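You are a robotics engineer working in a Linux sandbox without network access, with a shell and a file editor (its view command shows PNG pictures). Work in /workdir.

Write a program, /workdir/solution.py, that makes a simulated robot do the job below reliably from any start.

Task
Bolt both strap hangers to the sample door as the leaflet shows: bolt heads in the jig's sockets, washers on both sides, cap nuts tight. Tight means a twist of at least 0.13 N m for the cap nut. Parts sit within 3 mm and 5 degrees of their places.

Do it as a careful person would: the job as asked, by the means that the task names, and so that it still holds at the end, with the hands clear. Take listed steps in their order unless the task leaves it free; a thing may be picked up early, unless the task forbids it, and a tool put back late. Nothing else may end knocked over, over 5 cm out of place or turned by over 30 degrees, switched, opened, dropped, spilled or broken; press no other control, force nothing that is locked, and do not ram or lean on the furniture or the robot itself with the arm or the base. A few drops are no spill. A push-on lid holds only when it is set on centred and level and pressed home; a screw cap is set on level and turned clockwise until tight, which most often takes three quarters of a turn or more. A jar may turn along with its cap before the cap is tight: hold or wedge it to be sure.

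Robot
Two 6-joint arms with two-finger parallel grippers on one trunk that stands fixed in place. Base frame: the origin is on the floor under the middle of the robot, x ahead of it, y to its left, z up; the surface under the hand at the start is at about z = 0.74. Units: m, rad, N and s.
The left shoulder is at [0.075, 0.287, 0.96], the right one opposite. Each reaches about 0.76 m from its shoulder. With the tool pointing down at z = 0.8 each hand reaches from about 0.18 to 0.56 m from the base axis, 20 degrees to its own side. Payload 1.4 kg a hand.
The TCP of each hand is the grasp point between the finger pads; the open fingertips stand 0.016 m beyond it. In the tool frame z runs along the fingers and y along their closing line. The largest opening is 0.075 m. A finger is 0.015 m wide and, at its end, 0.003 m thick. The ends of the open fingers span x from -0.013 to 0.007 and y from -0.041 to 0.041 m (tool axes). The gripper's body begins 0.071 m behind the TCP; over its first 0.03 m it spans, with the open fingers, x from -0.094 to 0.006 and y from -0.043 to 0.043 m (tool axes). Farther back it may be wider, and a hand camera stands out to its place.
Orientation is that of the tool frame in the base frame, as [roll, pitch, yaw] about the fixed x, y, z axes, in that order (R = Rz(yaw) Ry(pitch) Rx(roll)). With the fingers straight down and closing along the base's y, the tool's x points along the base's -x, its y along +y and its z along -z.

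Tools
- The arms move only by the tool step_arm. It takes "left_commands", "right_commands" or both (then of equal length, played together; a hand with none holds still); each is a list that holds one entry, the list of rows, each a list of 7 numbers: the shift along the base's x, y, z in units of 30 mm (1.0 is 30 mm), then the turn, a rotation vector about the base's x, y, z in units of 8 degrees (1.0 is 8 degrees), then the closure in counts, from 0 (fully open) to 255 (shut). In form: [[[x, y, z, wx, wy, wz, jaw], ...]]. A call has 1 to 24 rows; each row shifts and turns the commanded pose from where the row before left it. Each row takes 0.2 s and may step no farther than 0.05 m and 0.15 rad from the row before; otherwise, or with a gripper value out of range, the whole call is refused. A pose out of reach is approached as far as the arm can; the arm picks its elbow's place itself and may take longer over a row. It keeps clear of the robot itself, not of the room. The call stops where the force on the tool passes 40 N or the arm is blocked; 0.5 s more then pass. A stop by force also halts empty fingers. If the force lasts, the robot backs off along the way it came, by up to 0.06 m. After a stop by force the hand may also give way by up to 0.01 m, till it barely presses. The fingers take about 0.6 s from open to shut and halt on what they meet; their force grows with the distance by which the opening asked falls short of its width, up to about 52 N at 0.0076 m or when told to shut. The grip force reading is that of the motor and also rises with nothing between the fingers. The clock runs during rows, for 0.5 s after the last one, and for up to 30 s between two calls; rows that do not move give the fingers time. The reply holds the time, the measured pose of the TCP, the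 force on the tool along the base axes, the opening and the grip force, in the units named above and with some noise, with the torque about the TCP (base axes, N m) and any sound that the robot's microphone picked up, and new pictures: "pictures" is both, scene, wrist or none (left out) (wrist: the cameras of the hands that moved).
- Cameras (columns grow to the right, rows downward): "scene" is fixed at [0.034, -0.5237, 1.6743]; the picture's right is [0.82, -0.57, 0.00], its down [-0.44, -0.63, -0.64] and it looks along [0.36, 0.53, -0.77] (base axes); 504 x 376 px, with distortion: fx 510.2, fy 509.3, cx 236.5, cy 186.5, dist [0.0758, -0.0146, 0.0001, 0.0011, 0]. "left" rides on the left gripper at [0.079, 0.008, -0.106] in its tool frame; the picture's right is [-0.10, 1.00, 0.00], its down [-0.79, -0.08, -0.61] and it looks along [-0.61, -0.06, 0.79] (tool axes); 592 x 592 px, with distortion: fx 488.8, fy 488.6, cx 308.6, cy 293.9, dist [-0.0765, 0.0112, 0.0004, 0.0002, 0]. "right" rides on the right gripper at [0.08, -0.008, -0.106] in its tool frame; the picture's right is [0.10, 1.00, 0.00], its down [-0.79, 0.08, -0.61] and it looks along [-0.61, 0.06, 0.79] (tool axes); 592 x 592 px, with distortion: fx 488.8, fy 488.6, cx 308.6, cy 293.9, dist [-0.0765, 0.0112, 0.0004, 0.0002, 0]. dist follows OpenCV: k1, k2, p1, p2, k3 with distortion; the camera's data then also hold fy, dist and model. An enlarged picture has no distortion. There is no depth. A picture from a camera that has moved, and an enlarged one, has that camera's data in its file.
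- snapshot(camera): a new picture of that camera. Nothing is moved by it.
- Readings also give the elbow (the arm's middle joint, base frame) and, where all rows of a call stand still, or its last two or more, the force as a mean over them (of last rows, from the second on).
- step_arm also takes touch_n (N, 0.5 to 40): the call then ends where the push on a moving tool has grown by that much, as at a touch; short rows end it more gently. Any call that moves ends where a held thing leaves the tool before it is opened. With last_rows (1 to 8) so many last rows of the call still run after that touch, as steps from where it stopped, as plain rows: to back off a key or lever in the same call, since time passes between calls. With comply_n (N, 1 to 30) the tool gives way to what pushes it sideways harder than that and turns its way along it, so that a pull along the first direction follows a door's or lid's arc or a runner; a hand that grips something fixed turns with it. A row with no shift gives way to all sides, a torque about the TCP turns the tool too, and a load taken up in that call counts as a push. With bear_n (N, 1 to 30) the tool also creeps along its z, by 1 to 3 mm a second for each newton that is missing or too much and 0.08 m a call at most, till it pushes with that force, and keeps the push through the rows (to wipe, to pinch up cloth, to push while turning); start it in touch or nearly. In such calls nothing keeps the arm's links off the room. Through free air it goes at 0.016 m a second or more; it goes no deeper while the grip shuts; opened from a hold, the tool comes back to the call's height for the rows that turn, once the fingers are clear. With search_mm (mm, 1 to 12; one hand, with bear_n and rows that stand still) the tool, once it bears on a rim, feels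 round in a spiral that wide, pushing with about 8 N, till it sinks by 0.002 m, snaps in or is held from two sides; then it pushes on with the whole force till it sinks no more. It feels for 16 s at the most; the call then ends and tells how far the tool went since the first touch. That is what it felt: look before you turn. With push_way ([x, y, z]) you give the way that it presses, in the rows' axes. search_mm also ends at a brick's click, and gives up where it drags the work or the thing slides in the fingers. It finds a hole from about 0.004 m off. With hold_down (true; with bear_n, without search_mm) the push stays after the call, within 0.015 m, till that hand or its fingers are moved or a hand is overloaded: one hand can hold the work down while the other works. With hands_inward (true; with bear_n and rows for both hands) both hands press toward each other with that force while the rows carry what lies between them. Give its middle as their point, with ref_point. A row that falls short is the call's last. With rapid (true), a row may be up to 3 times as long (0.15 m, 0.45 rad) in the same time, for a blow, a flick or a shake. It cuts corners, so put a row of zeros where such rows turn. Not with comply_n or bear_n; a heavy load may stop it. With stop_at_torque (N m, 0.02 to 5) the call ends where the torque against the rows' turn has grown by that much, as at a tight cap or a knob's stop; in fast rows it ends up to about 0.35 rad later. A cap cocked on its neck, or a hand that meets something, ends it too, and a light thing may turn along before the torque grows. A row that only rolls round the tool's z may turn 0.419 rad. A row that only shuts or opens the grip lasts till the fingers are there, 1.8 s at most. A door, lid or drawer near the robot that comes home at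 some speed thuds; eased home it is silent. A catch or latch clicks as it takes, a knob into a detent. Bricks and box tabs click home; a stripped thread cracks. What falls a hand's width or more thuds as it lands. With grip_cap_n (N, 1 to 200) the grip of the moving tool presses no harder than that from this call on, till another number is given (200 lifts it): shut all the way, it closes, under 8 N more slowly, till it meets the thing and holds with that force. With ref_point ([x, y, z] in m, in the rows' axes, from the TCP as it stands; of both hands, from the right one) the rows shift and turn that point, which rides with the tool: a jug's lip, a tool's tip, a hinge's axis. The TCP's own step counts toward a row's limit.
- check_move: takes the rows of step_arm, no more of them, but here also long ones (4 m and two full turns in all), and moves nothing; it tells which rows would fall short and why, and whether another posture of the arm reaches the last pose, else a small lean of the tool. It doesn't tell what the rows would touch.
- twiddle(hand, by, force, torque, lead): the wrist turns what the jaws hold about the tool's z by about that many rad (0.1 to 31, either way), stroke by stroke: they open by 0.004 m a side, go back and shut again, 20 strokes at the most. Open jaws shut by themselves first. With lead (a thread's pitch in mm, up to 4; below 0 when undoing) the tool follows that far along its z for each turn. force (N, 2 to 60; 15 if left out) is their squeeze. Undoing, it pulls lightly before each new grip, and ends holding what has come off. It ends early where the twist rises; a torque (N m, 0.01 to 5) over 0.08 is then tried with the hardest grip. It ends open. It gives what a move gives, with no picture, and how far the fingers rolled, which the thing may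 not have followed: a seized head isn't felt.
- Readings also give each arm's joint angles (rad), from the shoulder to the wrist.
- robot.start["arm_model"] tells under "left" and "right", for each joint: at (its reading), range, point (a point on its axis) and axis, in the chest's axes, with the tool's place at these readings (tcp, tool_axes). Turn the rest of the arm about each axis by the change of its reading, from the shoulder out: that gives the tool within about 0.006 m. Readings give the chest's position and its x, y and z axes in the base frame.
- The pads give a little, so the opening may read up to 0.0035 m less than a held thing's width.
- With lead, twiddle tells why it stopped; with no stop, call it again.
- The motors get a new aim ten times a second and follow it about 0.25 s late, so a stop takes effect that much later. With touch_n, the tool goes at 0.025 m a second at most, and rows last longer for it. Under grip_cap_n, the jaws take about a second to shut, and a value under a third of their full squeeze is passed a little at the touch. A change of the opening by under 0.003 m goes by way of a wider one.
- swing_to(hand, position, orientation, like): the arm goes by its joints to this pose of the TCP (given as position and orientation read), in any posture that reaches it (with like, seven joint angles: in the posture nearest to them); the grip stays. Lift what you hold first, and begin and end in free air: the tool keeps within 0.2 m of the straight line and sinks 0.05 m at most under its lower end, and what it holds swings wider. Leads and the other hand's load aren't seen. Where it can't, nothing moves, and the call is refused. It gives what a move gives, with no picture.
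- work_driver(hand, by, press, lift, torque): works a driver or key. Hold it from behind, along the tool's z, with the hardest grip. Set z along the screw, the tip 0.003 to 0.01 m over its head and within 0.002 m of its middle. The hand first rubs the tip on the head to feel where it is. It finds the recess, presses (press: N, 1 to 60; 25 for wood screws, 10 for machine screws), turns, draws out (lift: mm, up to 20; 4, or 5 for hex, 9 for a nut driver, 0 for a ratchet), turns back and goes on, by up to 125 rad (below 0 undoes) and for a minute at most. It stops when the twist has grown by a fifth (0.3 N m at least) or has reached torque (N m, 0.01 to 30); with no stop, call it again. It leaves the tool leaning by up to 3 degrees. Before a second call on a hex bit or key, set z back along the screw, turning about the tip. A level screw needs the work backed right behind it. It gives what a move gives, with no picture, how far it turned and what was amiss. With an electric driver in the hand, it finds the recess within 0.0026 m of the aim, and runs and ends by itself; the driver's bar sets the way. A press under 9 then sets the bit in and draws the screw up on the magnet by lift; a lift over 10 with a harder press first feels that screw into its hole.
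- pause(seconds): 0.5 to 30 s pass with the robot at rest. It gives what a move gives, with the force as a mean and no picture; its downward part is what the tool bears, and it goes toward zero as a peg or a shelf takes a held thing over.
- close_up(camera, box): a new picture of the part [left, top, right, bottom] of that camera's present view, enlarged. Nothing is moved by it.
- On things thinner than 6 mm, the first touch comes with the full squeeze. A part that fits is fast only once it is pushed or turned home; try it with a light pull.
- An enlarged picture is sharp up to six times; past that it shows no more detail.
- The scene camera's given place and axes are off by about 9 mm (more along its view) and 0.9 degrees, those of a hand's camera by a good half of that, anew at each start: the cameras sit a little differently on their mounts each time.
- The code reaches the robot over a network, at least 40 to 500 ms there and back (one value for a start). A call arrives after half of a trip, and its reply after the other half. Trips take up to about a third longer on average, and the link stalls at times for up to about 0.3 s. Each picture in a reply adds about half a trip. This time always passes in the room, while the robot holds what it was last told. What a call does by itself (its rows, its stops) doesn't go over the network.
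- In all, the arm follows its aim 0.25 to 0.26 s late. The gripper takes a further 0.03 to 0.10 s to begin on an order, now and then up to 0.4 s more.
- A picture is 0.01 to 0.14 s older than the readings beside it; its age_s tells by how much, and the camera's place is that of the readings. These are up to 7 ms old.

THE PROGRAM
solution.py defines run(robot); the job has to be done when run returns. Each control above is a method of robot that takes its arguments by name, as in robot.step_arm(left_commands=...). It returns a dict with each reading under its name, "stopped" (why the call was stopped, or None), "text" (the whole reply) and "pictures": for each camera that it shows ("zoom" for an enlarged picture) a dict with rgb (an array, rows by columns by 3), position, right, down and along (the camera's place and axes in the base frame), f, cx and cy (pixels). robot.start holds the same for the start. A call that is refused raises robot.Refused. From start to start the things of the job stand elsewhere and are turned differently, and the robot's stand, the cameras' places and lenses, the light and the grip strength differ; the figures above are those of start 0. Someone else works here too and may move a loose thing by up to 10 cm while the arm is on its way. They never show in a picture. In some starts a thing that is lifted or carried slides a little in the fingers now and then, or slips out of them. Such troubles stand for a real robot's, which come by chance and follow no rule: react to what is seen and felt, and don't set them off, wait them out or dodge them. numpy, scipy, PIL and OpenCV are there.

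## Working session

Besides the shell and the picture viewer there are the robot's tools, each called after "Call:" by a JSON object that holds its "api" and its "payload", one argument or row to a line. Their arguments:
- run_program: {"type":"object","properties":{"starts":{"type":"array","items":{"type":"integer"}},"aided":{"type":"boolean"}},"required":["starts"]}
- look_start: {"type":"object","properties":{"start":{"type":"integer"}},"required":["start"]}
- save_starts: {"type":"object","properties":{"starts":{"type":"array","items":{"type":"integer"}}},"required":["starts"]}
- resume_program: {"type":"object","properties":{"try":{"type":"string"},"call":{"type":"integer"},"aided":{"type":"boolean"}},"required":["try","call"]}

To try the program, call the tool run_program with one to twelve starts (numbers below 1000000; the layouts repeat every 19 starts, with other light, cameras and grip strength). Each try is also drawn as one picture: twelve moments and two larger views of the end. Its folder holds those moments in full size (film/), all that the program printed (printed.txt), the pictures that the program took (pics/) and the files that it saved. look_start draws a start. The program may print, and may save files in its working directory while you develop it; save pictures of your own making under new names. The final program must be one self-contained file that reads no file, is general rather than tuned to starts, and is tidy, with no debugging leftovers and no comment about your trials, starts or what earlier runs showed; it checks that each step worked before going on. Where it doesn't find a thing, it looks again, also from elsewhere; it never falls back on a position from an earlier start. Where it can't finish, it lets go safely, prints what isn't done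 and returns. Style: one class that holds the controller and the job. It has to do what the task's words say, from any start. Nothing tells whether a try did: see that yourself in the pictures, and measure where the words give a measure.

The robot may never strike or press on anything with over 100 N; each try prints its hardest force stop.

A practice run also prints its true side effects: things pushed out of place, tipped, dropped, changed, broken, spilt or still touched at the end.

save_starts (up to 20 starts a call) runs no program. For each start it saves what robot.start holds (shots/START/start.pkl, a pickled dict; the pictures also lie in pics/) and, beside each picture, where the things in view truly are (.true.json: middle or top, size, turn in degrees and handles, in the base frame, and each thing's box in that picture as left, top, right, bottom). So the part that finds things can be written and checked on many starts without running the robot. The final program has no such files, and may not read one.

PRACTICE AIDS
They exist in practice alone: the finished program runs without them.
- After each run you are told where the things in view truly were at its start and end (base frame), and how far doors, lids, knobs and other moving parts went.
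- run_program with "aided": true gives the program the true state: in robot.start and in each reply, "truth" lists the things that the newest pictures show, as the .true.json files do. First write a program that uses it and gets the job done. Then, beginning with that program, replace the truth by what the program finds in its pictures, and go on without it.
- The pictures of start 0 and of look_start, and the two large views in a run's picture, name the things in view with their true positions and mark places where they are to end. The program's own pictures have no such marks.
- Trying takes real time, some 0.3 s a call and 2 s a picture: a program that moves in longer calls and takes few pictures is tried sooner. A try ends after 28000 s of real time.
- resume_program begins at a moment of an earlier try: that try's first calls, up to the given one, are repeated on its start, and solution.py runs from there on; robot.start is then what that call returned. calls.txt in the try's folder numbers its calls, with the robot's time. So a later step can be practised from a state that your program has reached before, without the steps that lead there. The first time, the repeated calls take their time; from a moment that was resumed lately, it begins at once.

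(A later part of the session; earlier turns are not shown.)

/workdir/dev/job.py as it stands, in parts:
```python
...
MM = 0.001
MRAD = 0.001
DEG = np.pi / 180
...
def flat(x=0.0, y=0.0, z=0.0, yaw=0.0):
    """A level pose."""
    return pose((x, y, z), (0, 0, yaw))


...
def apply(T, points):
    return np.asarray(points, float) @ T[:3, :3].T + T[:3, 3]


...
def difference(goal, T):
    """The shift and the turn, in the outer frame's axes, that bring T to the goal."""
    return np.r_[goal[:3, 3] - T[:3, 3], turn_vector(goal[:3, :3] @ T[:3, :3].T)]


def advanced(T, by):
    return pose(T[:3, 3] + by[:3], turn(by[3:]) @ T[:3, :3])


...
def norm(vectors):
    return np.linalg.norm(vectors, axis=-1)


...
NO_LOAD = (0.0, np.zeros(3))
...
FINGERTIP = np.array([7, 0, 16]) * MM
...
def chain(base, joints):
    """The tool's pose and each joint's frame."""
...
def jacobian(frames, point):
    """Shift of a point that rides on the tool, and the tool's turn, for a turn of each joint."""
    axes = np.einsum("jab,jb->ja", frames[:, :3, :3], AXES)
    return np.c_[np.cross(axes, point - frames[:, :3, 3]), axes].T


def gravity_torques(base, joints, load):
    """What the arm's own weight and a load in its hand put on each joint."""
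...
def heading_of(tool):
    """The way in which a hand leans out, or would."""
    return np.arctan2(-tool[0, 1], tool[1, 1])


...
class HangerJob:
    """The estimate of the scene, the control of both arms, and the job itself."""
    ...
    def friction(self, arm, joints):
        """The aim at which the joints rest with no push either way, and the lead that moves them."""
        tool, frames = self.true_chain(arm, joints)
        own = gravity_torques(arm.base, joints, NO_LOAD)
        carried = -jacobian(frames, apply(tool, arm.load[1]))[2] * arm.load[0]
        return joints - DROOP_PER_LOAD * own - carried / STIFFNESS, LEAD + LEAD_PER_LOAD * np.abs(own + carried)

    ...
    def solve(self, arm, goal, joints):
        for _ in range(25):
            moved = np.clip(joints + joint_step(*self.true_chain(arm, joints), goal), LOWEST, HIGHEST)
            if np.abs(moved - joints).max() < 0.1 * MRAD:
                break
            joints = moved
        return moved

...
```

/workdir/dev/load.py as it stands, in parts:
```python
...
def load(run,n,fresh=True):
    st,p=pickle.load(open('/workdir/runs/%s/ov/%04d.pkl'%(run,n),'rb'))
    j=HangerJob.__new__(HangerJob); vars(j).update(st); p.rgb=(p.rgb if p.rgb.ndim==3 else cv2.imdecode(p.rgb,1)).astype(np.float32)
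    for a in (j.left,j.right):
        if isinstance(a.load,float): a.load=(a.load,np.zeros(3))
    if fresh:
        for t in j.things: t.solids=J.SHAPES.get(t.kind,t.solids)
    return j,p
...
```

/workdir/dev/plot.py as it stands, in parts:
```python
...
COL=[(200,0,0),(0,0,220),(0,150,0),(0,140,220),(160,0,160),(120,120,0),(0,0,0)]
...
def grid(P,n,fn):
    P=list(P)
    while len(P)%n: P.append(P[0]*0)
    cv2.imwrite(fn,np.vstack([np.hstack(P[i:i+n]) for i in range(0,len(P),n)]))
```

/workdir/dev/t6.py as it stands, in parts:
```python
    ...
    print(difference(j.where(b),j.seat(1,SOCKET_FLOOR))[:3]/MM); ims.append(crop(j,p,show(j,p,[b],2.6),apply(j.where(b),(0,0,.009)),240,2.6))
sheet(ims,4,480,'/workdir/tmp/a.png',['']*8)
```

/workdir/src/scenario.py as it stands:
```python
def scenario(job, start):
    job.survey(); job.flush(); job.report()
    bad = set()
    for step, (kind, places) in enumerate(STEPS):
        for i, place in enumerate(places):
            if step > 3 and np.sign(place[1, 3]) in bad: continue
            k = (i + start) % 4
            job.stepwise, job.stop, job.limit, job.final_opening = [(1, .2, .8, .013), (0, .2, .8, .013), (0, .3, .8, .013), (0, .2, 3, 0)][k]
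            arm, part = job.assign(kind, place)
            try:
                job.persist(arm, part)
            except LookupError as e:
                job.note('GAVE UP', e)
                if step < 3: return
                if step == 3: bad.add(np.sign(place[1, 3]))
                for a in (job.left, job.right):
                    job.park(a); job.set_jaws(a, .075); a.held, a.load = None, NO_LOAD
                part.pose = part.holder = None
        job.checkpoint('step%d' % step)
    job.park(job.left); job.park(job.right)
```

```bash
cd /workdir && cat > dev/mv.py <<'P'
import sys; sys.path.insert(0,'/workdir/dev')
from job import *
def moves(run): return pickle.load(open('/workdir/runs/%s/moves.pkl'%run,'rb'))
BASES={'left':flat(.06,.3,.96),'right':flat(.06,-.3,.96)}
if __name__=='__main__':
  M=moves(sys.argv[1]); lo,hi=map(int,sys.argv[2:4])
  for m in M:
    if lo<=m['call']<=hi:
        b=BASES[m['arm']]
        f=lambda q:(apply(chain(b,q)[0],FINGERTIP)/MM).round(1)
        print(m['call'],m['kind'],len(m['aims']),'tip',f(m['before']),'->',f(m['after']),'head %.1f'%(heading_of(chain(b,m['after'])[0])/DEG),'q',m['after'].round(3),'aim min',m['aims'].min(0).round(2),'max',m['aims'].max(0).round(2),'gap %.1f'%(m['gap']/MM))
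P
python dev/mv.py 017_start42 820 828; echo; python dev/mv.py 017_start38 972 978; echo;  python dev/mv.py 017_start38 1115 1120; echo; python dev/mv.py 017_start41 715 738; echo; python dev/mv.py 017_start38 380 436 | awk 'NR<12 || NR>36'; echo; grep TEXT runs/017_start{38,49}/log.txt | cut -c1-900; sed -n 826,830p runs/017_start42/calls.txt
```

```text
820 follow 12 tip [594.2 -30.9 815.4] -> [593.8 -29.2 816.4] head -4.3 q [0.52 1.   1.   0.54 0.31 0.52] aim min [ 0.41  0.92  0.99  0.36 -0.29 -0.48] max [0.53 1.04 1.16 0.55 0.32 0.54] gap 16.7
821 follow 12 tip [593.8 -29.2 816.4] -> [595.7 -30.2 813.7] head 55.4 q [ 0.42  1.02  0.98  0.55 -0.28 -0.48] aim min [ 0.41  0.92  0.99  0.36 -0.3  -0.49] max [0.52 1.04 1.16 0.54 0.31 0.53] gap 31.6
822 follow 12 tip [595.7 -30.2 813.7] -> [595.2 -29.4 814.8] head -3.7 q [0.52 1.01 1.   0.53 0.31 0.51] aim min [ 0.41  0.92  0.99  0.36 -0.29 -0.48] max [0.53 1.04 1.16 0.55 0.32 0.54] gap 16.7
823 follow 12 tip [595.2 -29.4 814.8] -> [593.9 -31.3 813. ] head 55.8 q [ 0.42  1.02  0.98  0.56 -0.29 -0.48] aim min [ 0.41  0.92  0.99  0.36 -0.31 -0.5 ] max [0.52 1.04 1.16 0.55 0.31 0.53] gap 31.6
824 follow 12 tip [593.9 -31.3 813. ] -> [594.4 -31.8 814. ] head 42.1 q [ 0.44  0.96  1.1   0.42 -0.15 -0.26] aim min [ 0.41  0.92  1.    0.36 -0.29 -0.49] max [0.53 1.04 1.16 0.55 0.32 0.54] gap 16.9
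825 follow 10 tip [594.4 -31.8 814. ] -> [595.6 -31.3 814.4] head 37.9 q [ 0.45  0.96  1.12  0.4  -0.1  -0.19] aim min [ 0.44  0.92  1.    0.36 -0.15 -0.26] max [0.53 1.04 1.16 0.55 0.33 0.54] gap 16.9
826 follow 10 tip [595.6 -31.3 814.4] -> [601.7 -27.8 818.2] head 16.5 q [0.48 0.96 1.11 0.37 0.11 0.17] aim min [ 0.45  0.92  1.    0.36 -0.1  -0.19] max [0.53 1.04 1.15 0.55 0.33 0.54] gap 16.0
827 follow 6 tip [601.7 -27.8 818.2] -> [601.5 -27.7 818.3] head -3.4 q [0.52 1.   1.01 0.49 0.31 0.5 ] aim min [0.49 0.96 1.   0.37 0.11 0.16] max [0.53 1.04 1.11 0.55 0.33 0.54] gap 13.0
828 set_jaws 4 tip [505.9 185.7 874.4] -> [504.6 185.2 873.6] head -66.8 q [-0.19  0.59  1.42  0.84  0.38  0.93] aim min [-0.19  0.59  1.41  0.84  0.38  0.93] max [-0.19  0.59  1.41  0.85  0.38  0.93] gap 75.0

972 follow 12 tip [526.  -43.2 797. ] -> [531.6 -44.9 795.9] head -1.6 q [0.53 0.93 1.16 0.64 0.23 0.51] aim min [ 0.44  0.87  1.14  0.53 -0.28 -0.51] max [0.53 0.96 1.25 0.66 0.23 0.52] gap 16.5
973 follow 12 tip [531.6 -44.9 795.9] -> [526.2 -43.6 795.9] head 58.3 q [ 0.46  0.93  1.16  0.66 -0.27 -0.5 ] aim min [ 0.44  0.87  1.12  0.53 -0.29 -0.52] max [0.52 0.97 1.25 0.68 0.22 0.51] gap 31.5
974 follow 12 tip [526.2 -43.6 795.9] -> [532.3 -46.6 795.9] head 44.8 q [ 0.47  0.9   1.23  0.56 -0.15 -0.28] aim min [ 0.44  0.87  1.14  0.53 -0.28 -0.51] max [0.53 0.96 1.25 0.66 0.23 0.52] gap 16.8
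975 follow 10 tip [532.3 -46.6 795.9] -> [533.6 -46.4 796.1] head 40.5 q [ 0.47  0.9   1.23  0.55 -0.12 -0.2 ] aim min [ 0.46  0.87  1.14  0.53 -0.15 -0.28] max [0.53 0.96 1.25 0.66 0.23 0.53] gap 17.1
976 follow 10 tip [533.6 -46.4 796.1] -> [535.  -45.  796.2] head 32.7 q [ 0.48  0.9   1.23  0.54 -0.06 -0.07] aim min [ 0.47  0.89  1.14  0.55 -0.12 -0.2 ] max [0.53 0.96 1.25 0.66 0.23 0.53] gap 17.4
977 follow 10 tip [535.  -45.  796.2] -> [541.  -43.  799.9] head 23.5 q [0.49 0.9  1.21 0.53 0.03 0.08] aim min [ 0.48  0.9   1.14  0.54 -0.06 -0.07] max [0.53 0.96 1.25 0.66 0.23 0.53] gap 11.7
978 set_jaws 4 tip [498.9 190.6 868.8] -> [498.5 191.  868.5] head -62.5 q [-0.17  0.64  1.35  0.93  0.38  0.86] aim min [-0.18  0.64  1.33  0.93  0.38  0.86] max [-0.18  0.65  1.34  0.93  0.38  0.86] gap 75.0

1115 follow 12 tip [593.9 156.8 796. ] -> [591.9 156.1 796.6] head -42.5 q [-0.2   0.96  1.13  0.6   0.33  0.45] aim min [-0.31  0.87  1.13  0.41 -0.28 -0.55] max [-0.19  0.98  1.28  0.59  0.34  0.47] gap 16.8
1116 follow 12 tip [591.9 156.1 796.6] -> [595.2 157.6 795.5] head 17.5 q [-0.3   0.95  1.13  0.59 -0.27 -0.55] aim min [-0.32  0.87  1.14  0.41 -0.29 -0.57] max [-0.2   0.98  1.28  0.58  0.32  0.46] gap 31.8
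1117 follow 12 tip [595.2 157.6 795.5] -> [595.4 155.6 795.1] head -5.4 q [-0.26  0.9   1.25  0.45 -0.04 -0.17] aim min [-0.31  0.87  1.13  0.41 -0.28 -0.56] max [-0.19  0.98  1.28  0.59  0.34  0.47] gap 16.8
1118 follow 10 tip [595.4 155.6 795.1] -> [595.8 154.  795.5] head -10.6 q [-0.25  0.9   1.25  0.44  0.02 -0.09] aim min [-0.26  0.9   1.13  0.41 -0.04 -0.17] max [-0.19  0.98  1.28  0.59  0.34  0.47] gap 16.8
1119 follow 8 tip [595.8 154.  795.5] -> [600.6 151.4 797.7] head -21.4 q [-0.23  0.91  1.24  0.43  0.14  0.08] aim min [-0.25  0.9   1.13  0.42  0.02 -0.09] max [-0.19  0.98  1.28  0.59  0.34  0.47] gap 11.7
1120 set_jaws 4 tip [600.6 151.4 797.7] -> [600.4 154.6 797.2] head -20.0 q [-0.23  0.91  1.24  0.43  0.11  0.07] aim min [-0.23  0.9   1.24  0.43  0.14  0.08] max [-0.23  0.9   1.24  0.43  0.14  0.08] gap 27.9

716 follow 16 tip [530.7 152.6 821.6] -> [264.2 358.4 949.1] head 0.6 q [ 0.23 -0.05  1.93  1.25 -0.    0.22] aim min [-0.29 -0.06  0.97  0.95 -0.01 -0.02] max [0.24 0.86 1.94 1.26 0.03 0.23] gap 39.2
717 follow 19 tip [503.4 -80.2 871.7] -> [ 435.6 -291.3  789.7] head 2.3 q [ 0.01  0.29  2.34 -0.12 -0.03 -0.02] aim min [ 0.01  0.12  1.23 -0.13 -0.28 -0.64] max [ 0.4   0.69  2.35  0.84 -0.01  0.01] gap 33.2
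720 follow 5 tip [ 436.  -291.4  789.8] -> [ 438.9 -292.4  758.6] head -2.2 q [ 0.02  0.41  2.38 -0.28  0.03  0.06] aim min [ 0.03  0.36  2.36 -0.3   0.01  0.04] max [ 0.04  0.42  2.38 -0.22  0.04  0.08] gap 33.2
722 pulse 5 tip [ 439.1 -292.4  758.7] -> [ 443.  -290.6  760.9] head -2.0 q [ 0.02  0.4   2.37 -0.29  0.01  0.06] aim min [ 0.02  0.4   2.37 -0.31  0.    0.07] max [ 0.02  0.4   2.37 -0.29  0.01  0.08] gap 33.2
724 lower 5 tip [ 443.  -290.4  760.8] -> [ 438.8 -291.3  753.3] head -2.0 q [ 0.02  0.43  2.37 -0.29  0.01  0.06] aim min [ 0.02  0.42  2.37 -0.29  0.01  0.06] max [ 0.02  0.44  2.37 -0.29  0.01  0.06] gap 33.2
725 set_jaws 6 tip [ 438.8 -291.3  753.3] -> [ 438.8 -291.4  753.1] head -2.0 q [ 0.02  0.43  2.37 -0.29  0.01  0.06] aim min [ 0.02  0.42  2.37 -0.29  0.01  0.06] max [ 0.02  0.42  2.37 -0.29  0.01  0.06] gap 16.7
727 follow 8 tip [ 438.9 -291.4  753.2] -> [ 436.5 -291.6  781.8] head -2.0 q [ 0.02  0.32  2.35 -0.16  0.01  0.06] aim min [ 0.02  0.3   2.33 -0.26  0.01  0.06] max [ 0.02  0.39  2.36 -0.15  0.01  0.06] gap 16.7
729 follow 21 tip [ 436.6 -291.9  781.7] -> [590.8 -50.2 828.3] head 55.1 q [ 0.37  1.02  0.91  0.68 -0.36 -0.48] aim min [ 0.02  0.11  0.79 -0.07 -0.38 -0.5 ] max [0.38 1.05 2.32 0.79 0.01 0.06] gap 16.7
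730 follow 17 tip [264.2 358.4 949.1] -> [503.7 186.1 871.5] head -64.6 q [-0.19  0.6   1.41  0.85  0.36  0.88] aim min [-0.2  -0.03  1.39  0.83  0.02  0.23] max [0.21 0.62 1.91 1.23 0.37 0.89] gap 75.0
734 follow 6 tip [591.4 -50.  828.9] -> [592.7 -46.1 809.2] head 56.1 q [ 0.37  1.03  0.97  0.59 -0.37 -0.49] aim min [ 0.37  1.03  0.93  0.58 -0.38 -0.51] max [ 0.38  1.06  0.96  0.64 -0.37 -0.5 ] gap 16.7
737 pulse 5 tip [592.9 -46.3 809.1] -> [591.9 -45.3 807.9] head 55.9 q [ 0.37  1.03  0.98  0.58 -0.38 -0.48] aim min [ 0.37  1.03  0.97  0.55 -0.39 -0.49] max [ 0.37  1.03  0.97  0.59 -0.38 -0.47] gap 16.7
738 pulse 2 tip [591.9 -45.3 807.9] -> [592.6 -45.9 807.3] head 55.7 q [ 0.37  1.03  0.99  0.57 -0.38 -0.48] aim min [ 0.37  0.98  0.98  0.54 -0.38 -0.48] max [ 0.37  1.03  0.98  0.58 -0.38 -0.46] gap 16.7

380 lower 5 tip [313.6  33.9 761.5] -> [310.8  31.7 755.4] head 55.0 q [ 0.9   0.51  2.23 -0.26 -0.07 -0.03] aim min [ 0.9   0.5   2.23 -0.26 -0.06 -0.03] max [ 0.9   0.53  2.23 -0.26 -0.06 -0.03] gap 48.6
381 set_jaws 6 tip [310.8  31.7 755.4] -> [310.5  31.3 755.2] head 55.0 q [ 0.9   0.51  2.23 -0.25 -0.07 -0.03] aim min [ 0.9   0.5   2.23 -0.26 -0.07 -0.03] max [ 0.9   0.5   2.23 -0.26 -0.07 -0.03] gap 31.5
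383 follow 8 tip [310.6  31.4 755.4] -> [310.1  30.2 783.5] head 54.9 q [ 0.9   0.42  2.2  -0.12 -0.07 -0.03] aim min [ 0.89  0.36  2.17 -0.29 -0.08 -0.04] max [ 0.9   0.44  2.19 -0.19 -0.07 -0.03] gap 31.5
386 follow 32 tip [310.2  30.3 783.8] -> [607.9 -44.3 821.1] head 0.3 q [0.48 1.07 0.86 0.63 0.27 0.4 ] aim min [ 0.47  0.19  0.75 -0.15 -0.08 -0.04] max [0.89 1.04 2.16 0.67 0.31 0.42] gap 31.5
387 follow 17 tip [264.  354.5 949.9] -> [501.7 190.5 870. ] head -62.5 q [-0.18  0.65  1.32  0.94  0.37  0.86] aim min [-0.19  0.02  1.32  0.91  0.02  0.19] max [0.2  0.67 1.87 1.27 0.38 0.87] gap 74.7
391 follow 6 tip [607.8 -44.4 821.4] -> [611.4 -43.4 802.2] head -0.2 q [0.48 1.07 0.94 0.52 0.27 0.41] aim min [0.47 0.98 0.87 0.42 0.29 0.41] max [0.48 1.05 0.94 0.5  0.31 0.42] gap 31.5
394 pulse 5 tip [611.3 -43.5 802.5] -> [610.3 -44.  803.4] head -0.1 q [0.48 1.07 0.93 0.53 0.28 0.41] aim min [0.48 1.02 0.91 0.44 0.3  0.38] max [0.48 1.02 0.91 0.48 0.32 0.41] gap 31.5
395 pulse 2 tip [610.3 -44.  803.4] -> [611.8 -43.7 799.7] head -0.1 q [0.49 1.08 0.92 0.53 0.28 0.41] aim min [0.49 1.02 0.9  0.42 0.3  0.38] max [0.49 1.08 0.9  0.46 0.34 0.41] gap 31.5
396 pulse 5 tip [611.8 -43.7 799.7] -> [614.2 -42.2 808.6] head -0.0 q [0.49 1.09 0.88 0.56 0.28 0.4 ] aim min [0.49 0.98 0.89 0.47 0.31 0.38] max [0.49 1.04 0.89 0.5  0.31 0.4 ] gap 31.5
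397 pulse 5 tip [614.2 -42.2 808.6] -> [612.5 -43.9 796.5] head -0.1 q [0.49 1.12 0.84 0.59 0.28 0.4 ] aim min [0.49 1.05 0.85 0.5  0.31 0.4 ] max [0.49 1.09 0.85 0.53 0.33 0.4 ] gap 31.5
398 pulse 5 tip [612.5 -43.9 796.5] -> [608.7 -45.4 799.3] head -0.0 q [0.49 1.13 0.82 0.64 0.28 0.4 ] aim min [0.49 1.03 0.81 0.54 0.31 0.4 ] max [0.49 1.07 0.81 0.56 0.33 0.4 ] gap 31.5
436 set_jaws 4 tip [502.4 189.8 870.7] -> [503.2 189.4 871.5] head -62.6 q [-0.18  0.65  1.32  0.94  0.37  0.86] aim min [-0.18  0.65  1.32  0.93  0.37  0.86] max [-0.18  0.65  1.33  0.94  0.37  0.86] gap 74.7

runs/017_start38/log.txt:435 663s TEXT pulse 5 [   0.67   27.83 -215.16   45.78   25.17   -0.43] clock: 666.0 | left_position: [0.5035, 0.1899, 0.8885] | left_orientation: [-3.079, 0.428, 2.073] | left_wrist_force: [-1.1, -0.7, 0.5] | left_torque: [0.02, 0.0, 0.0] | left_finger_gap: 0.0747 | left_finger_force: 0.0 | left_joint angles: [0.18, 0.651, 0.0, 1.319, 0.941, 1.203, -0.859] | left_elbow: [0.2369, 0.2679, 1.17] | right_position: [0.6047, -0.0477, 0.8058] | right_orientation: [-3.088, 0.547, -3.121] | right_wrist_force: [2.1, 0.6, -6.4] | right_torque: [0.0, 0.27, 0.04] | right_finger_gap: 0.0315 | right_finger_force: 50.7 | right_joint angles: [0.483, 1.293, 0.0, 0.503, 0.869, 1.854, 0.408] | right_elbow: [0.3032, -0.1729, 1.0319] | right joints allow a turn about the tool's z of: [1.571, -0.175] | chest position: [0.0002, 0.0, 0.96] | chest axes: [[1.0, 0.0, -0.0001], [0.0, 1.0, 
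runs/017_start38/log.txt:1379 2583s TEXT follow 17 [ 391.77 -417.14  272.65  416.58   -8.26  373.5 ] clock: 2585.5 | left_position: [0.4394, 0.2222, 0.9037] | left_orientation: [-3.068, 0.232, -3.102] | left_wrist_force: [-1.1, -1.2, -2.4] | left_torque: [0.21, 0.19, -0.08] | left_finger_gap: 0.0159 | left_finger_force: 0.3 | left_joint angles: [0.169, 0.41, 0.0, 1.62, 0.871, 1.548, 0.204] | left_elbow: [0.184, 0.2791, 1.202] | right_position: [0.5032, -0.0786, 0.8893] | right_orientation: [3.105, 0.45, -2.037] | right_wrist_force: [-0.3, -0.5, -0.4] | right_torque: [0.02, 0.04, -0.03] | right_finger_gap: 0.075 | right_finger_force: 0.0 | right_joint angles: [0.412, 0.744, 0.0, 1.173, 0.894, 1.26, -0.649] | right_elbow: [0.242, -0.22, 1.154] | left joints allow a turn about the tool's z of: [2.269, -1.745] | chest position: [0.0002, -0.0001, 0.96] | chest axes: [[1.0, 0.0002, -0.0002], [
runs/017_start49/log.txt:586 1042s TEXT follow 15 [  -1.06 -403.08  778.18 -534.47    2.17   -2.91] clock: 1047.0 | left_position: [0.5065, 0.1911, 0.8855] | left_orientation: [-3.131, 0.421, 1.965] | left_wrist_force: [-0.7, -0.2, -1.1] | left_torque: [0.0, 0.02, 0.0] | left_finger_gap: 0.0749 | left_finger_force: 0.0 | left_joint angles: [0.187, 0.649, 0.0, 1.332, 0.929, 1.216, -0.949] | left_elbow: [0.2359, 0.267, 1.1698] | right_position: [0.5868, -0.0474, 0.832] | right_orientation: [3.126, 0.435, -2.693] | right_wrist_force: [14.5, 5.9, 5.2] | right_torque: [-0.05, 0.13, -0.02] | right_finger_gap: 0.0231 | right_finger_force: 28.1 | right_joint angles: [0.442, 1.44, 0.0, 0.072, 1.194, 1.553, -0.005] | right_elbow: [0.3148, -0.1788, 0.9941] | right joints allow a turn about the tool's z of: [2.094, -2.094] | chest position: [-0.0, -0.0001, 0.96] | chest axes: [[1.0, 0.0, 0.0], [0.0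,
runs/017_start49/log.txt:590 1050s TEXT follow 11 [   2.09  -93.72  270.4  -121.95   -2.07   -0.89] clock: 1054.0 | left_position: [0.5065, 0.1909, 0.8857] | left_orientation: [-3.131, 0.421, 1.965] | left_wrist_force: [1.9, -1.4, 0.0] | left_torque: [0.0, 0.04, -0.01] | left_finger_gap: 0.0749 | left_finger_force: 0.0 | left_joint angles: [0.187, 0.649, 0.0, 1.333, 0.929, 1.216, -0.949] | left_elbow: [0.2359, 0.267, 1.1698] | right_position: [0.5137, -0.0836, 0.8001] | right_orientation: [3.126, 0.073, -2.696] | right_wrist_force: [11.8, 5.7, 9.1] | right_torque: [0.02, -0.03, -0.01] | right_finger_gap: 0.0231 | right_finger_force: 28.9 | right_joint angles: [0.44, 1.457, 0.0, 0.141, 1.47, 1.555, -0.005] | right_elbow: [0.3149, -0.1801, 0.9901] | right joints allow a turn about the tool's z of: [2.094, -2.094] | chest position: [-0.0, -0.0001, 0.96] | chest axes: [[1.0, 0.0, 0.0001], [0
826 1575.4 s step_arm
827 1577.0 s step_arm
828 1577.9 s swing_to
829 1579.5 s step_arm
830 1582.3 s step_arm
```

```bash
cd /workdir && cat dev/plot.py | head -30; cat > dev/g1.py <<'P'
from mv import *
for s in (38,39,41,49,50,40):
    M=moves('017_start%d'%s)
    sw=[(int(l.split()[0]),l.split()[3]) for l in open('/workdir/runs/017_start%d/log.txt'%s) if ' swing ' in l]
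    for arm in ('right','left'):
        b=BASES[arm]; rows=[]
        for m in M:
            if m['arm']==arm and m['kind']=='follow' and not m['load'][0] and not (14e-3<m['gap']<23e-3 and len(m['aims'])==12):
                T,F=chain(b,m['after']); G,H=chain(b,m['path'][-1])
                w,v=F[3][:3,3]-F[1][:3,3],H[3][:3,3]-H[1][:3,3]
                rows.append((m['call'],(norm(w)-norm(v))/MM))
        rows=np.array(rows); out=[]
        for k in range(0,len(rows),12):
            r=rows[k:k+12]; out.append('%d:%.1f'%(r[0,0],np.median(r[:,1])))
        print(s,arm,'swings',[c for c,a in sw if a==arm]); print('   ',' '.join(out))
P
cd dev && python g1.py
```

```text
import numpy as np, cv2
COL=[(200,0,0),(0,0,220),(0,150,0),(0,140,220),(160,0,160),(120,120,0),(0,0,0)]
def panel(series,w=460,h=170,title=''):
    im=np.full((h,w,3),255,np.uint8)
    S=[(np.arange(len(s)),np.array(s)) if not isinstance(s,tuple) else (np.array(s[0]),np.array(s[1])) for s in series]
    x0=min(s[0].min() for s in S); x1=max(s[0].max() for s in S)+1e-9; y0=min(s[1].min() for s in S); y1=max(s[1].max() for s in S)+1e-9
    X=lambda x:(40+(x-x0)/(x1-x0)*(w-50)); Y=lambda y:(h-8-(y-y0)/(y1-y0)*(h-16))
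    st=10**np.floor(np.log10((y1-y0)/3)); st*=[m for m in (1,2,5,10) if (y1-y0)/(st*m)<=8][0]
    for y in np.arange(np.ceil(y0/st)*st,y1,st):
        cv2.line(im,(40,int(Y(y))),(w,int(Y(y))),(215,215,215)); cv2.putText(im,'%g'%round(y,6),(0,int(Y(y))+4),0,0.38,(0,0,0))
    for k,(x,y) in enumerate(S):
        P=np.c_[X(x),Y(y)].astype(np.int32); cv2.polylines(im,[P],False,COL[k%7],1,cv2.LINE_AA)
        for p in P: cv2.circle(im,tuple(map(int,p)),2,COL[k%7],-1)
    cv2.putText(im,title,(45,12),0,0.4,(0,0,0)); cv2.rectangle(im,(0,0),(w-1,h-1),(128,128,128))
    return im
def grid(P,n,fn):
    P=list(P)
    while len(P)%n: P.append(P[0]*0)
    cv2.imwrite(fn,np.vstack([np.hstack(P[i:i+n]) for i in range(0,len(P),n)]))
38 right swings [2, 435, 439, 855, 982, 1124, 1280, 1293]
    3:0.3 49:1.2 113:0.9 183:0.8 374:0.4 568:0.2 637:-0.8 743:-1.2 780:-2.3 808:-2.7 836:2.1 862:0.1 903:-0.7 931:-1.4 959:-2.0 987:0.1
38 left swings [1, 437, 979, 1122, 1278, 1291]
    8:0.1 123:1.1 226:1.2 337:1.5 499:0.2 636:-1.1 858:0.1 1041:0.8 1064:1.5 1092:2.0 1119:0.3 1196:1.5 1218:2.8 1246:5.2 1275:-0.7
39 right swings [2, 432, 825, 965, 1054, 1126]
    3:0.2 52:0.1 130:0.1 198:-0.1 521:-0.2 584:-0.2 653:-0.0 731:-0.7 757:-1.0 785:-1.5 810:0.2 832:-0.2 875:0.0 903:-1.1 931:-0.3 955:-0.1 1553:-0.3
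39 left swings [1, 430, 1052, 1124, 1389, 1549]
    8:-0.2 137:-0.1 230:0.1 327:-0.1 476:-0.1 617:-0.3 828:-0.5 1130:0.5 1255:0.3 1277:-0.2 1305:-0.2 1333:-0.7 1348:-1.6 1362:-0.9 1378:0.3 1403:-0.4 1444:-1.6 1472:-3.0 1500:-3.1 1522:-3.7 1536:-3.7
41 right swings [2, 418, 527, 537, 581, 591, 802, 930, 1053, 1143]
    3:0.1 53:-0.7 126:-0.6 191:-1.0 364:-0.2 526:-0.2 558:-0.2 602:-0.0 675:-1.2 829:-0.3 857:-0.4 885:-0.3 913:-0.2 944:0.4 977:0.5 1005:2.7 1033:1.2 1060:-2.2
41 left swings [1, 416, 524, 534, 578, 588, 800, 1050, 1141]
    8:-0.1 135:-0.4 231:-0.7 330:-1.0 424:0.1 630:-0.0 713:0.3
49 right swings [2, 584, 586, 590, 627, 641, 924, 1057]
    3:0.7 61:0.3 140:1.0 210:1.1 395:0.3 593:-0.4 640:-0.1 688:-0.9 776:-0.7 831:-0.6 859:0.1 887:1.0 906:2.1 928:0.1 973:0.1 1001:-0.2 1029:-0.3 1053:-0.9
49 left swings [1, 582, 588, 624, 638, 1198, 1331]
    8:0.3 147:0.7 247:0.2 353:0.6 449:0.1 685:-0.3 772:-0.4 1104:-1.2 1127:-2.1 1155:-2.2 1186:-0.5 1212:-0.7 1249:-0.2 1277:1.4 1305:0.9 1330:-0.6
50 right swings [2, 831, 965, 1108]
    3:0.1 55:-0.5 125:-2.0 195:-1.0 377:-1.3 541:-2.3 614:-2.2 761:-0.4 880:-0.4 908:1.0 936:1.8 960:0.0 1013:-1.5 1036:-1.7 1064:-2.3 1093:-0.3 1126:-0.8
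50 left swings [1, 829, 1253, 1382]
    8:-0.3 135:0.1 230:0.4 340:-0.5 459:-0.5 626:-0.6 968:-1.3 1163:-3.2 1189:-4.2 1217:-4.7 1242:-0.4 1282:-0.5 1310:0.6 1338:0.6 1366:0.3
40 right swings [2, 624, 844, 980, 990]
    3:-0.6 63:-0.3 128:-0.3 195:-1.6 469:-1.5 574:-0.7 744:-0.6 770:-0.9 798:-0.6 826:-0.3 858:-0.8 900:-1.0 928:-1.8 956:-1.7 979:0.5
40 left swings [1, 622, 988, 1124, 1263]
    8:0.1 140:1.0 245:1.8 344:0.7 453:1.6 631:0.1 718:0.1 1031:0.1 1053:-0.8 1081:-1.0 1109:-0.5 1146:-0.5 1181:-0.7 1209:-0.7 1237:-0.5 1256:-0.3
```

```bash
cd /workdir && cat > dev/g2.py <<'P'
from mv import *
U=np.repeat([.03,8*DEG],3)
segs=[]
for s in (38,39,41,49,50,40,42,43):
    M=moves('017_start%d'%s)
    L=open('/workdir/runs/017_start%d/log.txt'%s).read().split('\n')
    for arm in ('right','left'):
        cuts=sorted(int(l.split()[0]) for l in L if (' swing '+arm) in l or '(%s hand)'%arm in l)
        b=BASES[arm]; cur=None; key=None
        for m in M:
            if m['arm']!=arm: continue
            k=np.searchsorted(cuts,m['call'],side='right')
            P=[chain(b,q)[0] for q in m['aims']]
            if k!=key or m['call'] in cuts:
                key=k; cur=[]; segs.append(cur); last=P[-1]
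                if m['call'] in cuts: key=None
                continue
            rows=np.array([difference(a,c)/U for c,a in zip([last]+P,P)]); last=P[-1]
            free=m['kind']=='follow' and not m['load'][0] and not (14e-3<m['gap']<23e-3 and len(m['aims']) in (12,9,5))
            cur.append((rows,difference(chain(b,m['after'])[0],chain(b,m['path'][-1])[0]) if free else None))
def test(res):
    X=[];Y=[]
    for seg in segs:
        acc=np.zeros(6); x=[];y=[]
        for rows,miss in seg:
            acc=acc+res(rows).sum(0)*U
            if miss is not None: x.append(acc); y.append(miss)
        if len(x)>5: X+=list(x-np.mean(x,0)); Y+=list(y-np.mean(y,0))
    X,Y=np.array(X),np.array(Y)
    return np.array([np.corrcoef(X[:,i],Y[:,i])[0,1] for i in range(6)]),(X*Y).sum(0)/(X*X).sum(0)
for q in (.001,.002,.005,.01,.02,2/255,1/128,1/127,1/64,1/256,1/255,1/300,1/30,1/60,.001/(8*DEG)):
    print('%.5f'%q,*test(lambda r:np.round(r/q)*q-r))
print('gain',*test(lambda r:r*.01))
pickle.dump(segs,open('/workdir/tmp/segs.pkl','wb'))
P
cd dev && python g2.py
```

```text
Traceback (most recent call last):
  File "/workdir/dev/g2.py", line 8, in <module>
    cuts=sorted(int(l.split()[0]) for l in L if (' swing '+arm) in l or '(%s hand)'%arm in l)
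  File "/workdir/dev/g2.py", line 8, in <genexpr>
    cuts=sorted(int(l.split()[0]) for l in L if (' swing '+arm) in l or '(%s hand)'%arm in l)
                ~~~^^^^^^^^^^^^^^
ValueError: invalid literal for int() with base 10: 'RuntimeError:'
```

```bash
cd /workdir/dev && sed -i "s/for l in L if (' swing '+arm) in l or '(%s hand)'%arm in l)/for l in L if l[:1].isdigit() and ((' swing '+arm) in l or '(%s hand)'%arm in l))/" g2.py && python g2.py
```

```text
0.00100 [-0.08 -0.02  0.    0.03 -0.08 -0.09] [-0.56 -0.13  0.03  0.11 -0.5  -0.4 ]
0.00200 [-0.1   0.07  0.04 -0.08 -0.05  0.11] [-0.39  0.22  0.15 -0.14 -0.15  0.21]
0.00500 [-0.14  0.12 -0.01  0.03 -0.1  -0.14] [-0.19  0.11 -0.02  0.02 -0.08 -0.1 ]
0.01000 [ 0.16  0.06  0.18 -0.04  0.05  0.06] [ 0.08  0.03  0.13 -0.01  0.02  0.03]
0.02000 [ 0.12 -0.03 -0.05 -0.06 -0.03 -0.05] [ 0.03 -0.01 -0.02 -0.01 -0.   -0.01]
0.00784 [ 0.14  0.24 -0.03  0.03  0.01 -0.02] [ 0.09  0.1  -0.03  0.01  0.   -0.01]
0.00781 [ 0.11  0.21 -0.06  0.04 -0.   -0.09] [ 0.07  0.1  -0.06  0.01 -0.   -0.04]
0.00787 [ 0.11  0.23 -0.03  0.03  0.    0.07] [ 0.07  0.1  -0.03  0.01  0.    0.03]
0.01562 [-0.23  0.02 -0.03 -0.01 -0.05  0.11] [-0.06  0.01 -0.01 -0.   -0.01  0.03]
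0.00391 [ 0.11 -0.09 -0.09  0.04 -0.01  0.02] [ 0.15 -0.11 -0.19  0.04 -0.02  0.02]
0.00392 [ 0.12 -0.08 -0.04  0.01  0.08  0.  ] [ 0.14 -0.09 -0.1   0.01  0.08  0.  ]
0.00333 [0.52 0.58 0.26 0.05 0.06 0.06] [0.83 0.89 0.81 0.07 0.08 0.08]
0.03333 [ 0.01 -0.11 -0.14  0.01 -0.07  0.07] [ 0.   -0.01 -0.03  0.   -0.01  0.01]
0.01667 [-0.04  0.18  0.02 -0.07 -0.03  0.09] [-0.01  0.04  0.01 -0.01 -0.01  0.02]
0.00716 [ 0.15 -0.15  0.   -0.04 -0.09 -0.1 ] [ 0.07 -0.08  0.   -0.02 -0.05 -0.05]
gain [ 0.02 -0.08  0.12  0.01 -0.07 -0.46] [ 0.03 -0.08  0.65  0.01 -0.18 -0.4 ]
```

```bash
cd /workdir/dev && python - <<'P'
s=open('g2.py').read()
s=s.replace("rows=np.array([difference(a,c)/U for c,a in zip([last]+P,P)]); last=P[-1]",
"A=np.array([last]+P); E=np.unwrap(Rotation.from_matrix(A[:,:3,:3]).as_euler('xyz'),axis=0); rows=(np.diff(A[:,:3,3],axis=0),np.diff(E,axis=0),E[1:],np.array([difference(a,c)[3:] for c,a in zip([last]+P,P)])); last=P[-1]")
s=s[:s.index('def test')]+'''
def test(res):
    X=[];Y=[]
    for seg in segs:
        acc=np.zeros(6); x=[];y=[]
        for rows,miss in seg:
            acc=acc+res(*rows)
            if miss is not None: x.append(acc); y.append(miss)
        if len(x)>5: X+=list(x-np.mean(x,0)); Y+=list(y-np.mean(y,0))
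    X,Y=np.array(X),np.array(Y)
    return np.array([np.corrcoef(X[:,i],Y[:,i])[0,1] for i in range(6)]),(X*Y).sum(0)/(X*X).sum(0),X.std(0)/MM,Y.std(0)/MM
r=lambda v,q:np.round(v/q)*q-v
def eul(d,E): return (Rotation.from_euler('xyz',E+d)*Rotation.from_euler('xyz',E).inv()).as_rotvec().reshape(-1,3).sum(0)
for q in (1e-3,1e-4,.1*DEG,.01*DEG):
    print('row euler',q,*test(lambda p,d,E,w:np.r_[r(p,1e-4).sum(0),eul(r(d,q),E)]))
    print('call euler',q,*test(lambda p,d,E,w:np.r_[r(p.sum(0),1e-4),eul(r(d.sum(0),q),E[-1])]))
    print('row vec',q,*test(lambda p,d,E,w:np.r_[r(p,1e-4).sum(0),r(w,q).sum(0)]))
'''
open('g3.py','w').write(s)
P
python g3.py
```

```text
row euler 0.001 [ 0.52  0.58  0.26 -0.1  -0.    0.06] [ 0.83  0.89  0.81 -0.04 -0.    0.03] [0.82 0.71 0.75 9.26 7.94 9.05] [1.3  1.09 2.35 3.32 4.79 4.07]
call euler 0.001 [ 0.01 -0.09  0.    0.   -0.05 -0.01] [ 0.15 -0.92  0.04  0.01 -0.18 -0.03] [0.09 0.1  0.25 1.41 1.37 1.18] [1.3  1.09 2.35 3.32 4.79 4.07]
row vec 0.001 [ 0.52  0.58  0.26 -0.04 -0.09 -0.1 ] [ 0.83  0.89  0.81 -0.02 -0.05 -0.05] [0.82 0.71 0.75 8.92 9.08 7.32] [1.3  1.09 2.35 3.32 4.79 4.07]
row euler 0.0001 [ 0.52  0.58  0.26  0.05 -0.04 -0.02] [ 0.83  0.89  0.81  0.37 -0.41 -0.13] [0.82 0.71 0.75 0.43 0.45 0.53] [1.3  1.09 2.35 3.32 4.79 4.07]
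call euler 0.0001 [ 0.01 -0.09  0.   -0.05  0.02  0.  ] [ 0.15 -0.92  0.04 -1.44  0.77  0.11] [0.09 0.1  0.25 0.11 0.1  0.13] [1.3  1.09 2.35 3.32 4.79 4.07]
row vec 0.0001 [ 0.52  0.58  0.26 -0.03 -0.   -0.01] [ 0.83  0.89  0.81 -0.22 -0.01 -0.08] [0.82 0.71 0.75 0.42 0.52 0.55] [1.3  1.09 2.35 3.32 4.79 4.07]
row euler 0.0017453292519943296 [ 0.52  0.58  0.26  0.11  0.03 -0.01] [ 0.83  0.89  0.81  0.03  0.01 -0.  ] [ 0.82  0.71  0.75 11.74 16.98 13.77] [1.3  1.09 2.35 3.32 4.79 4.07]
call euler 0.0017453292519943296 [ 0.01 -0.09  0.    0.03  0.08 -0.01] [ 0.15 -0.92  0.04  0.04  0.17 -0.01] [0.09 0.1  0.25 2.62 2.36 2.05] [1.3  1.09 2.35 3.32 4.79 4.07]
row vec 0.0017453292519943296 [ 0.52  0.58  0.26 -0.07  0.   -0.04] [ 0.83  0.89  0.81 -0.01  0.   -0.01] [ 0.82  0.71  0.75 18.31 18.47 12.89] [1.3  1.09 2.35 3.32 4.79 4.07]
row euler 0.00017453292519943296 [ 0.52  0.58  0.26  0.09 -0.06  0.03] [ 0.83  0.89  0.81  0.43 -0.34  0.13] [0.82 0.71 0.75 0.7  0.87 1.07] [1.3  1.09 2.35 3.32 4.79 4.07]
call euler 0.00017453292519943296 [ 0.01 -0.09  0.    0.09  0.1   0.01] [ 0.15 -0.92  0.04  1.53  2.46  0.18] [0.09 0.1  0.25 0.2  0.2  0.19] [1.3  1.09 2.35 3.32 4.79 4.07]
row vec 0.00017453292519943296 [0.52 0.58 0.26 0.26 0.18 0.35] [0.83 0.89 0.81 0.87 0.89 1.19] [0.82 0.71 0.75 1.   0.98 1.21] [1.3  1.09 2.35 3.32 4.79 4.07]
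```

```bash
cd /workdir/dev && cat > g4.py <<'P'
from mv import *
G=np.repeat([1e-4,.01*DEG],3)
out=[]
for s in (38,39,41,49,50,40,42,43):
    run='017_start%d'%s; M=moves(run)
    L=open('/workdir/runs/%s/log.txt'%run).read().split('\n')
    j=HangerJob.__new__(HangerJob); vars(j).update(pickle.load(open('/workdir/runs/%s/ck_step3.pkl'%run,'rb')))
    for arm in (j.right,j.left):
        swings=[int(l.split()[0]) for l in L if l[:1].isdigit() and (' swing '+arm.name) in l]
        stops=[int(l.split()[0]) for l in L if l[:1].isdigit() and '(%s hand)'%arm.name in l]
        cuts=sorted(swings+stops); key=None
        for m in M:
            if m['arm']!=arm.name: continue
            k=np.searchsorted(cuts,m['call'],side='right')
            if cuts[k-1] in stops or m['call'] in cuts: continue
            P=[chain(arm.base,q)[0] for q in m['aims']]
            if k!=key: key=k; last=true=P[0]; prev=None
            real=[]
            for T,q in zip(P,m['aims']):
                true=advanced(true,np.round(difference(T,last)/G)*G); last=T
                for _ in range(2):
                    t,f=chain(arm.base,q); q=q+np.linalg.solve(jacobian(f,t[:3,3]),difference(true,t))
                real.append(q)
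            arm.load=m['load']
            m.update(real=np.array(real),start=s,prev=prev,fr=j.friction(arm,m['before']),fr1=j.friction(arm,m['after']),own=gravity_torques(arm.base,m['before'],NO_LOAD),own1=gravity_torques(arm.base,m['after'],NO_LOAD))
            prev=m['after']-m['before']; out.append(m)
pickle.dump(out,open('/workdir/tmp/rows17.pkl','wb')); print(len(out))
P
python g4.py; cat > g5.py <<'P'
from mv import *
from plot import *
R=pickle.load(open('/workdir/tmp/rows17.pkl','rb'))
def scat(x,y,t,c=None,w=500,h=300,lim=None):
    im=np.full((h,w,3),255,np.uint8); x0,x1,y0,y1=lim
    X=lambda v:int(30+(v-x0)/(x1-x0)*(w-40)); Y=lambda v:int(h-20-(v-y0)/(y1-y0)*(h-30))
    for v in range(x0,x1+1,5): cv2.line(im,(X(v),0),(X(v),h-20),(220,220,220)); cv2.putText(im,str(v),(X(v)-6,h-5),0,.35,(0,0,0))
    for v in range(y0,y1+1,5): cv2.line(im,(30,Y(v)),(w,Y(v)),(220,220,220)); cv2.putText(im,str(v),(0,Y(v)+3),0,.35,(0,0,0))
    for a,b,k in zip(x,y,c): cv2.circle(im,(X(a),Y(b)),1,COL[k],-1)
    cv2.putText(im,t,(40,14),0,.45,(0,0,0)); return im
P=[]
for short in (1,0):
  for i in range(6):
    x=[];y=[];c=[];want=[]
    for m in R:
        if m['kind']!='pulse' or not m['turns'][i] or (abs(m['turns'][i])<9e-3)!=short or m['load'][0]: continue
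        w=np.sign(m['turns'][i]); rest,lead=m['fr']
        if np.abs(m['real'][-1]-m['aims'][-1])[i]>.6*lead[i]: continue
        x.append((w*(m['real'][-2][i]-rest[i])-lead[i])/MRAD); y.append(w*(m['after']-m['before'])[i]/MRAD); c.append(int(w>0)); want.append(abs(m['turns'][i])/MRAD)
    x,y,c,want=map(np.array,(x,y,c,want)); k=np.polyfit(x,y,1)
    print('short' if short else 'held',i+1,len(x),'gain %.2f start %.1f sd %.1f | got-want mean %.1f sd %.1f'%(k[0],-k[1]/k[0],(y-np.polyval(k,x)).std(),(y-want).mean(),(y-want).std()),'by sign',[round((y-np.polyval(k,x))[c==s].mean(),1) for s in (0,1)])
    P.append(scat(x,y,'%s j%d'%('short' if short else 'held',i+1),c,lim=(-5,45,-5,20 if short else 45)))
grid(P,3,'/workdir/tmp/a.png')
F=[m for m in R if m['kind']=='follow' and not m['load'][0] and not(14e-3<m['gap']<23e-3 and len(m['aims']) in (12,9,5))]
E=np.array([m['after']-m['path'][-1]-(m['real'][-1]-m['aims'][-1]) for m in F])/MRAD; S=np.array([np.sign(m['path'][-1]-m['path'][-2]) for m in F])
for i in range(6): print('follow j%d'%(i+1),[(round(np.median(E[S[:,i]==s,i]),1),round(E[S[:,i]==s,i].std(),1)) for s in (-1,1)])
P
python g5.py
```

```text
6070
short 1 10 gain -0.03 start 95.7 sd 2.7 | got-want mean -4.3 sd 3.6 by sign [np.float64(-1.2), np.float64(1.7)]
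short 2 551 gain 0.11 start -1.8 sd 3.8 | got-want mean -2.1 sd 4.1 by sign [np.float64(-0.4), np.float64(1.4)]Traceback (most recent call last):
  File "/workdir/dev/g5.py", line 20, in <module>
    x,y,c,want=map(np.array,(x,y,c,want)); k=np.polyfit(x,y,1)
                                             ~~~~~~~~~~^^^^^^^
    raise TypeError("expected non-empty vector for x")
TypeError: expected non-empty vector for x
```

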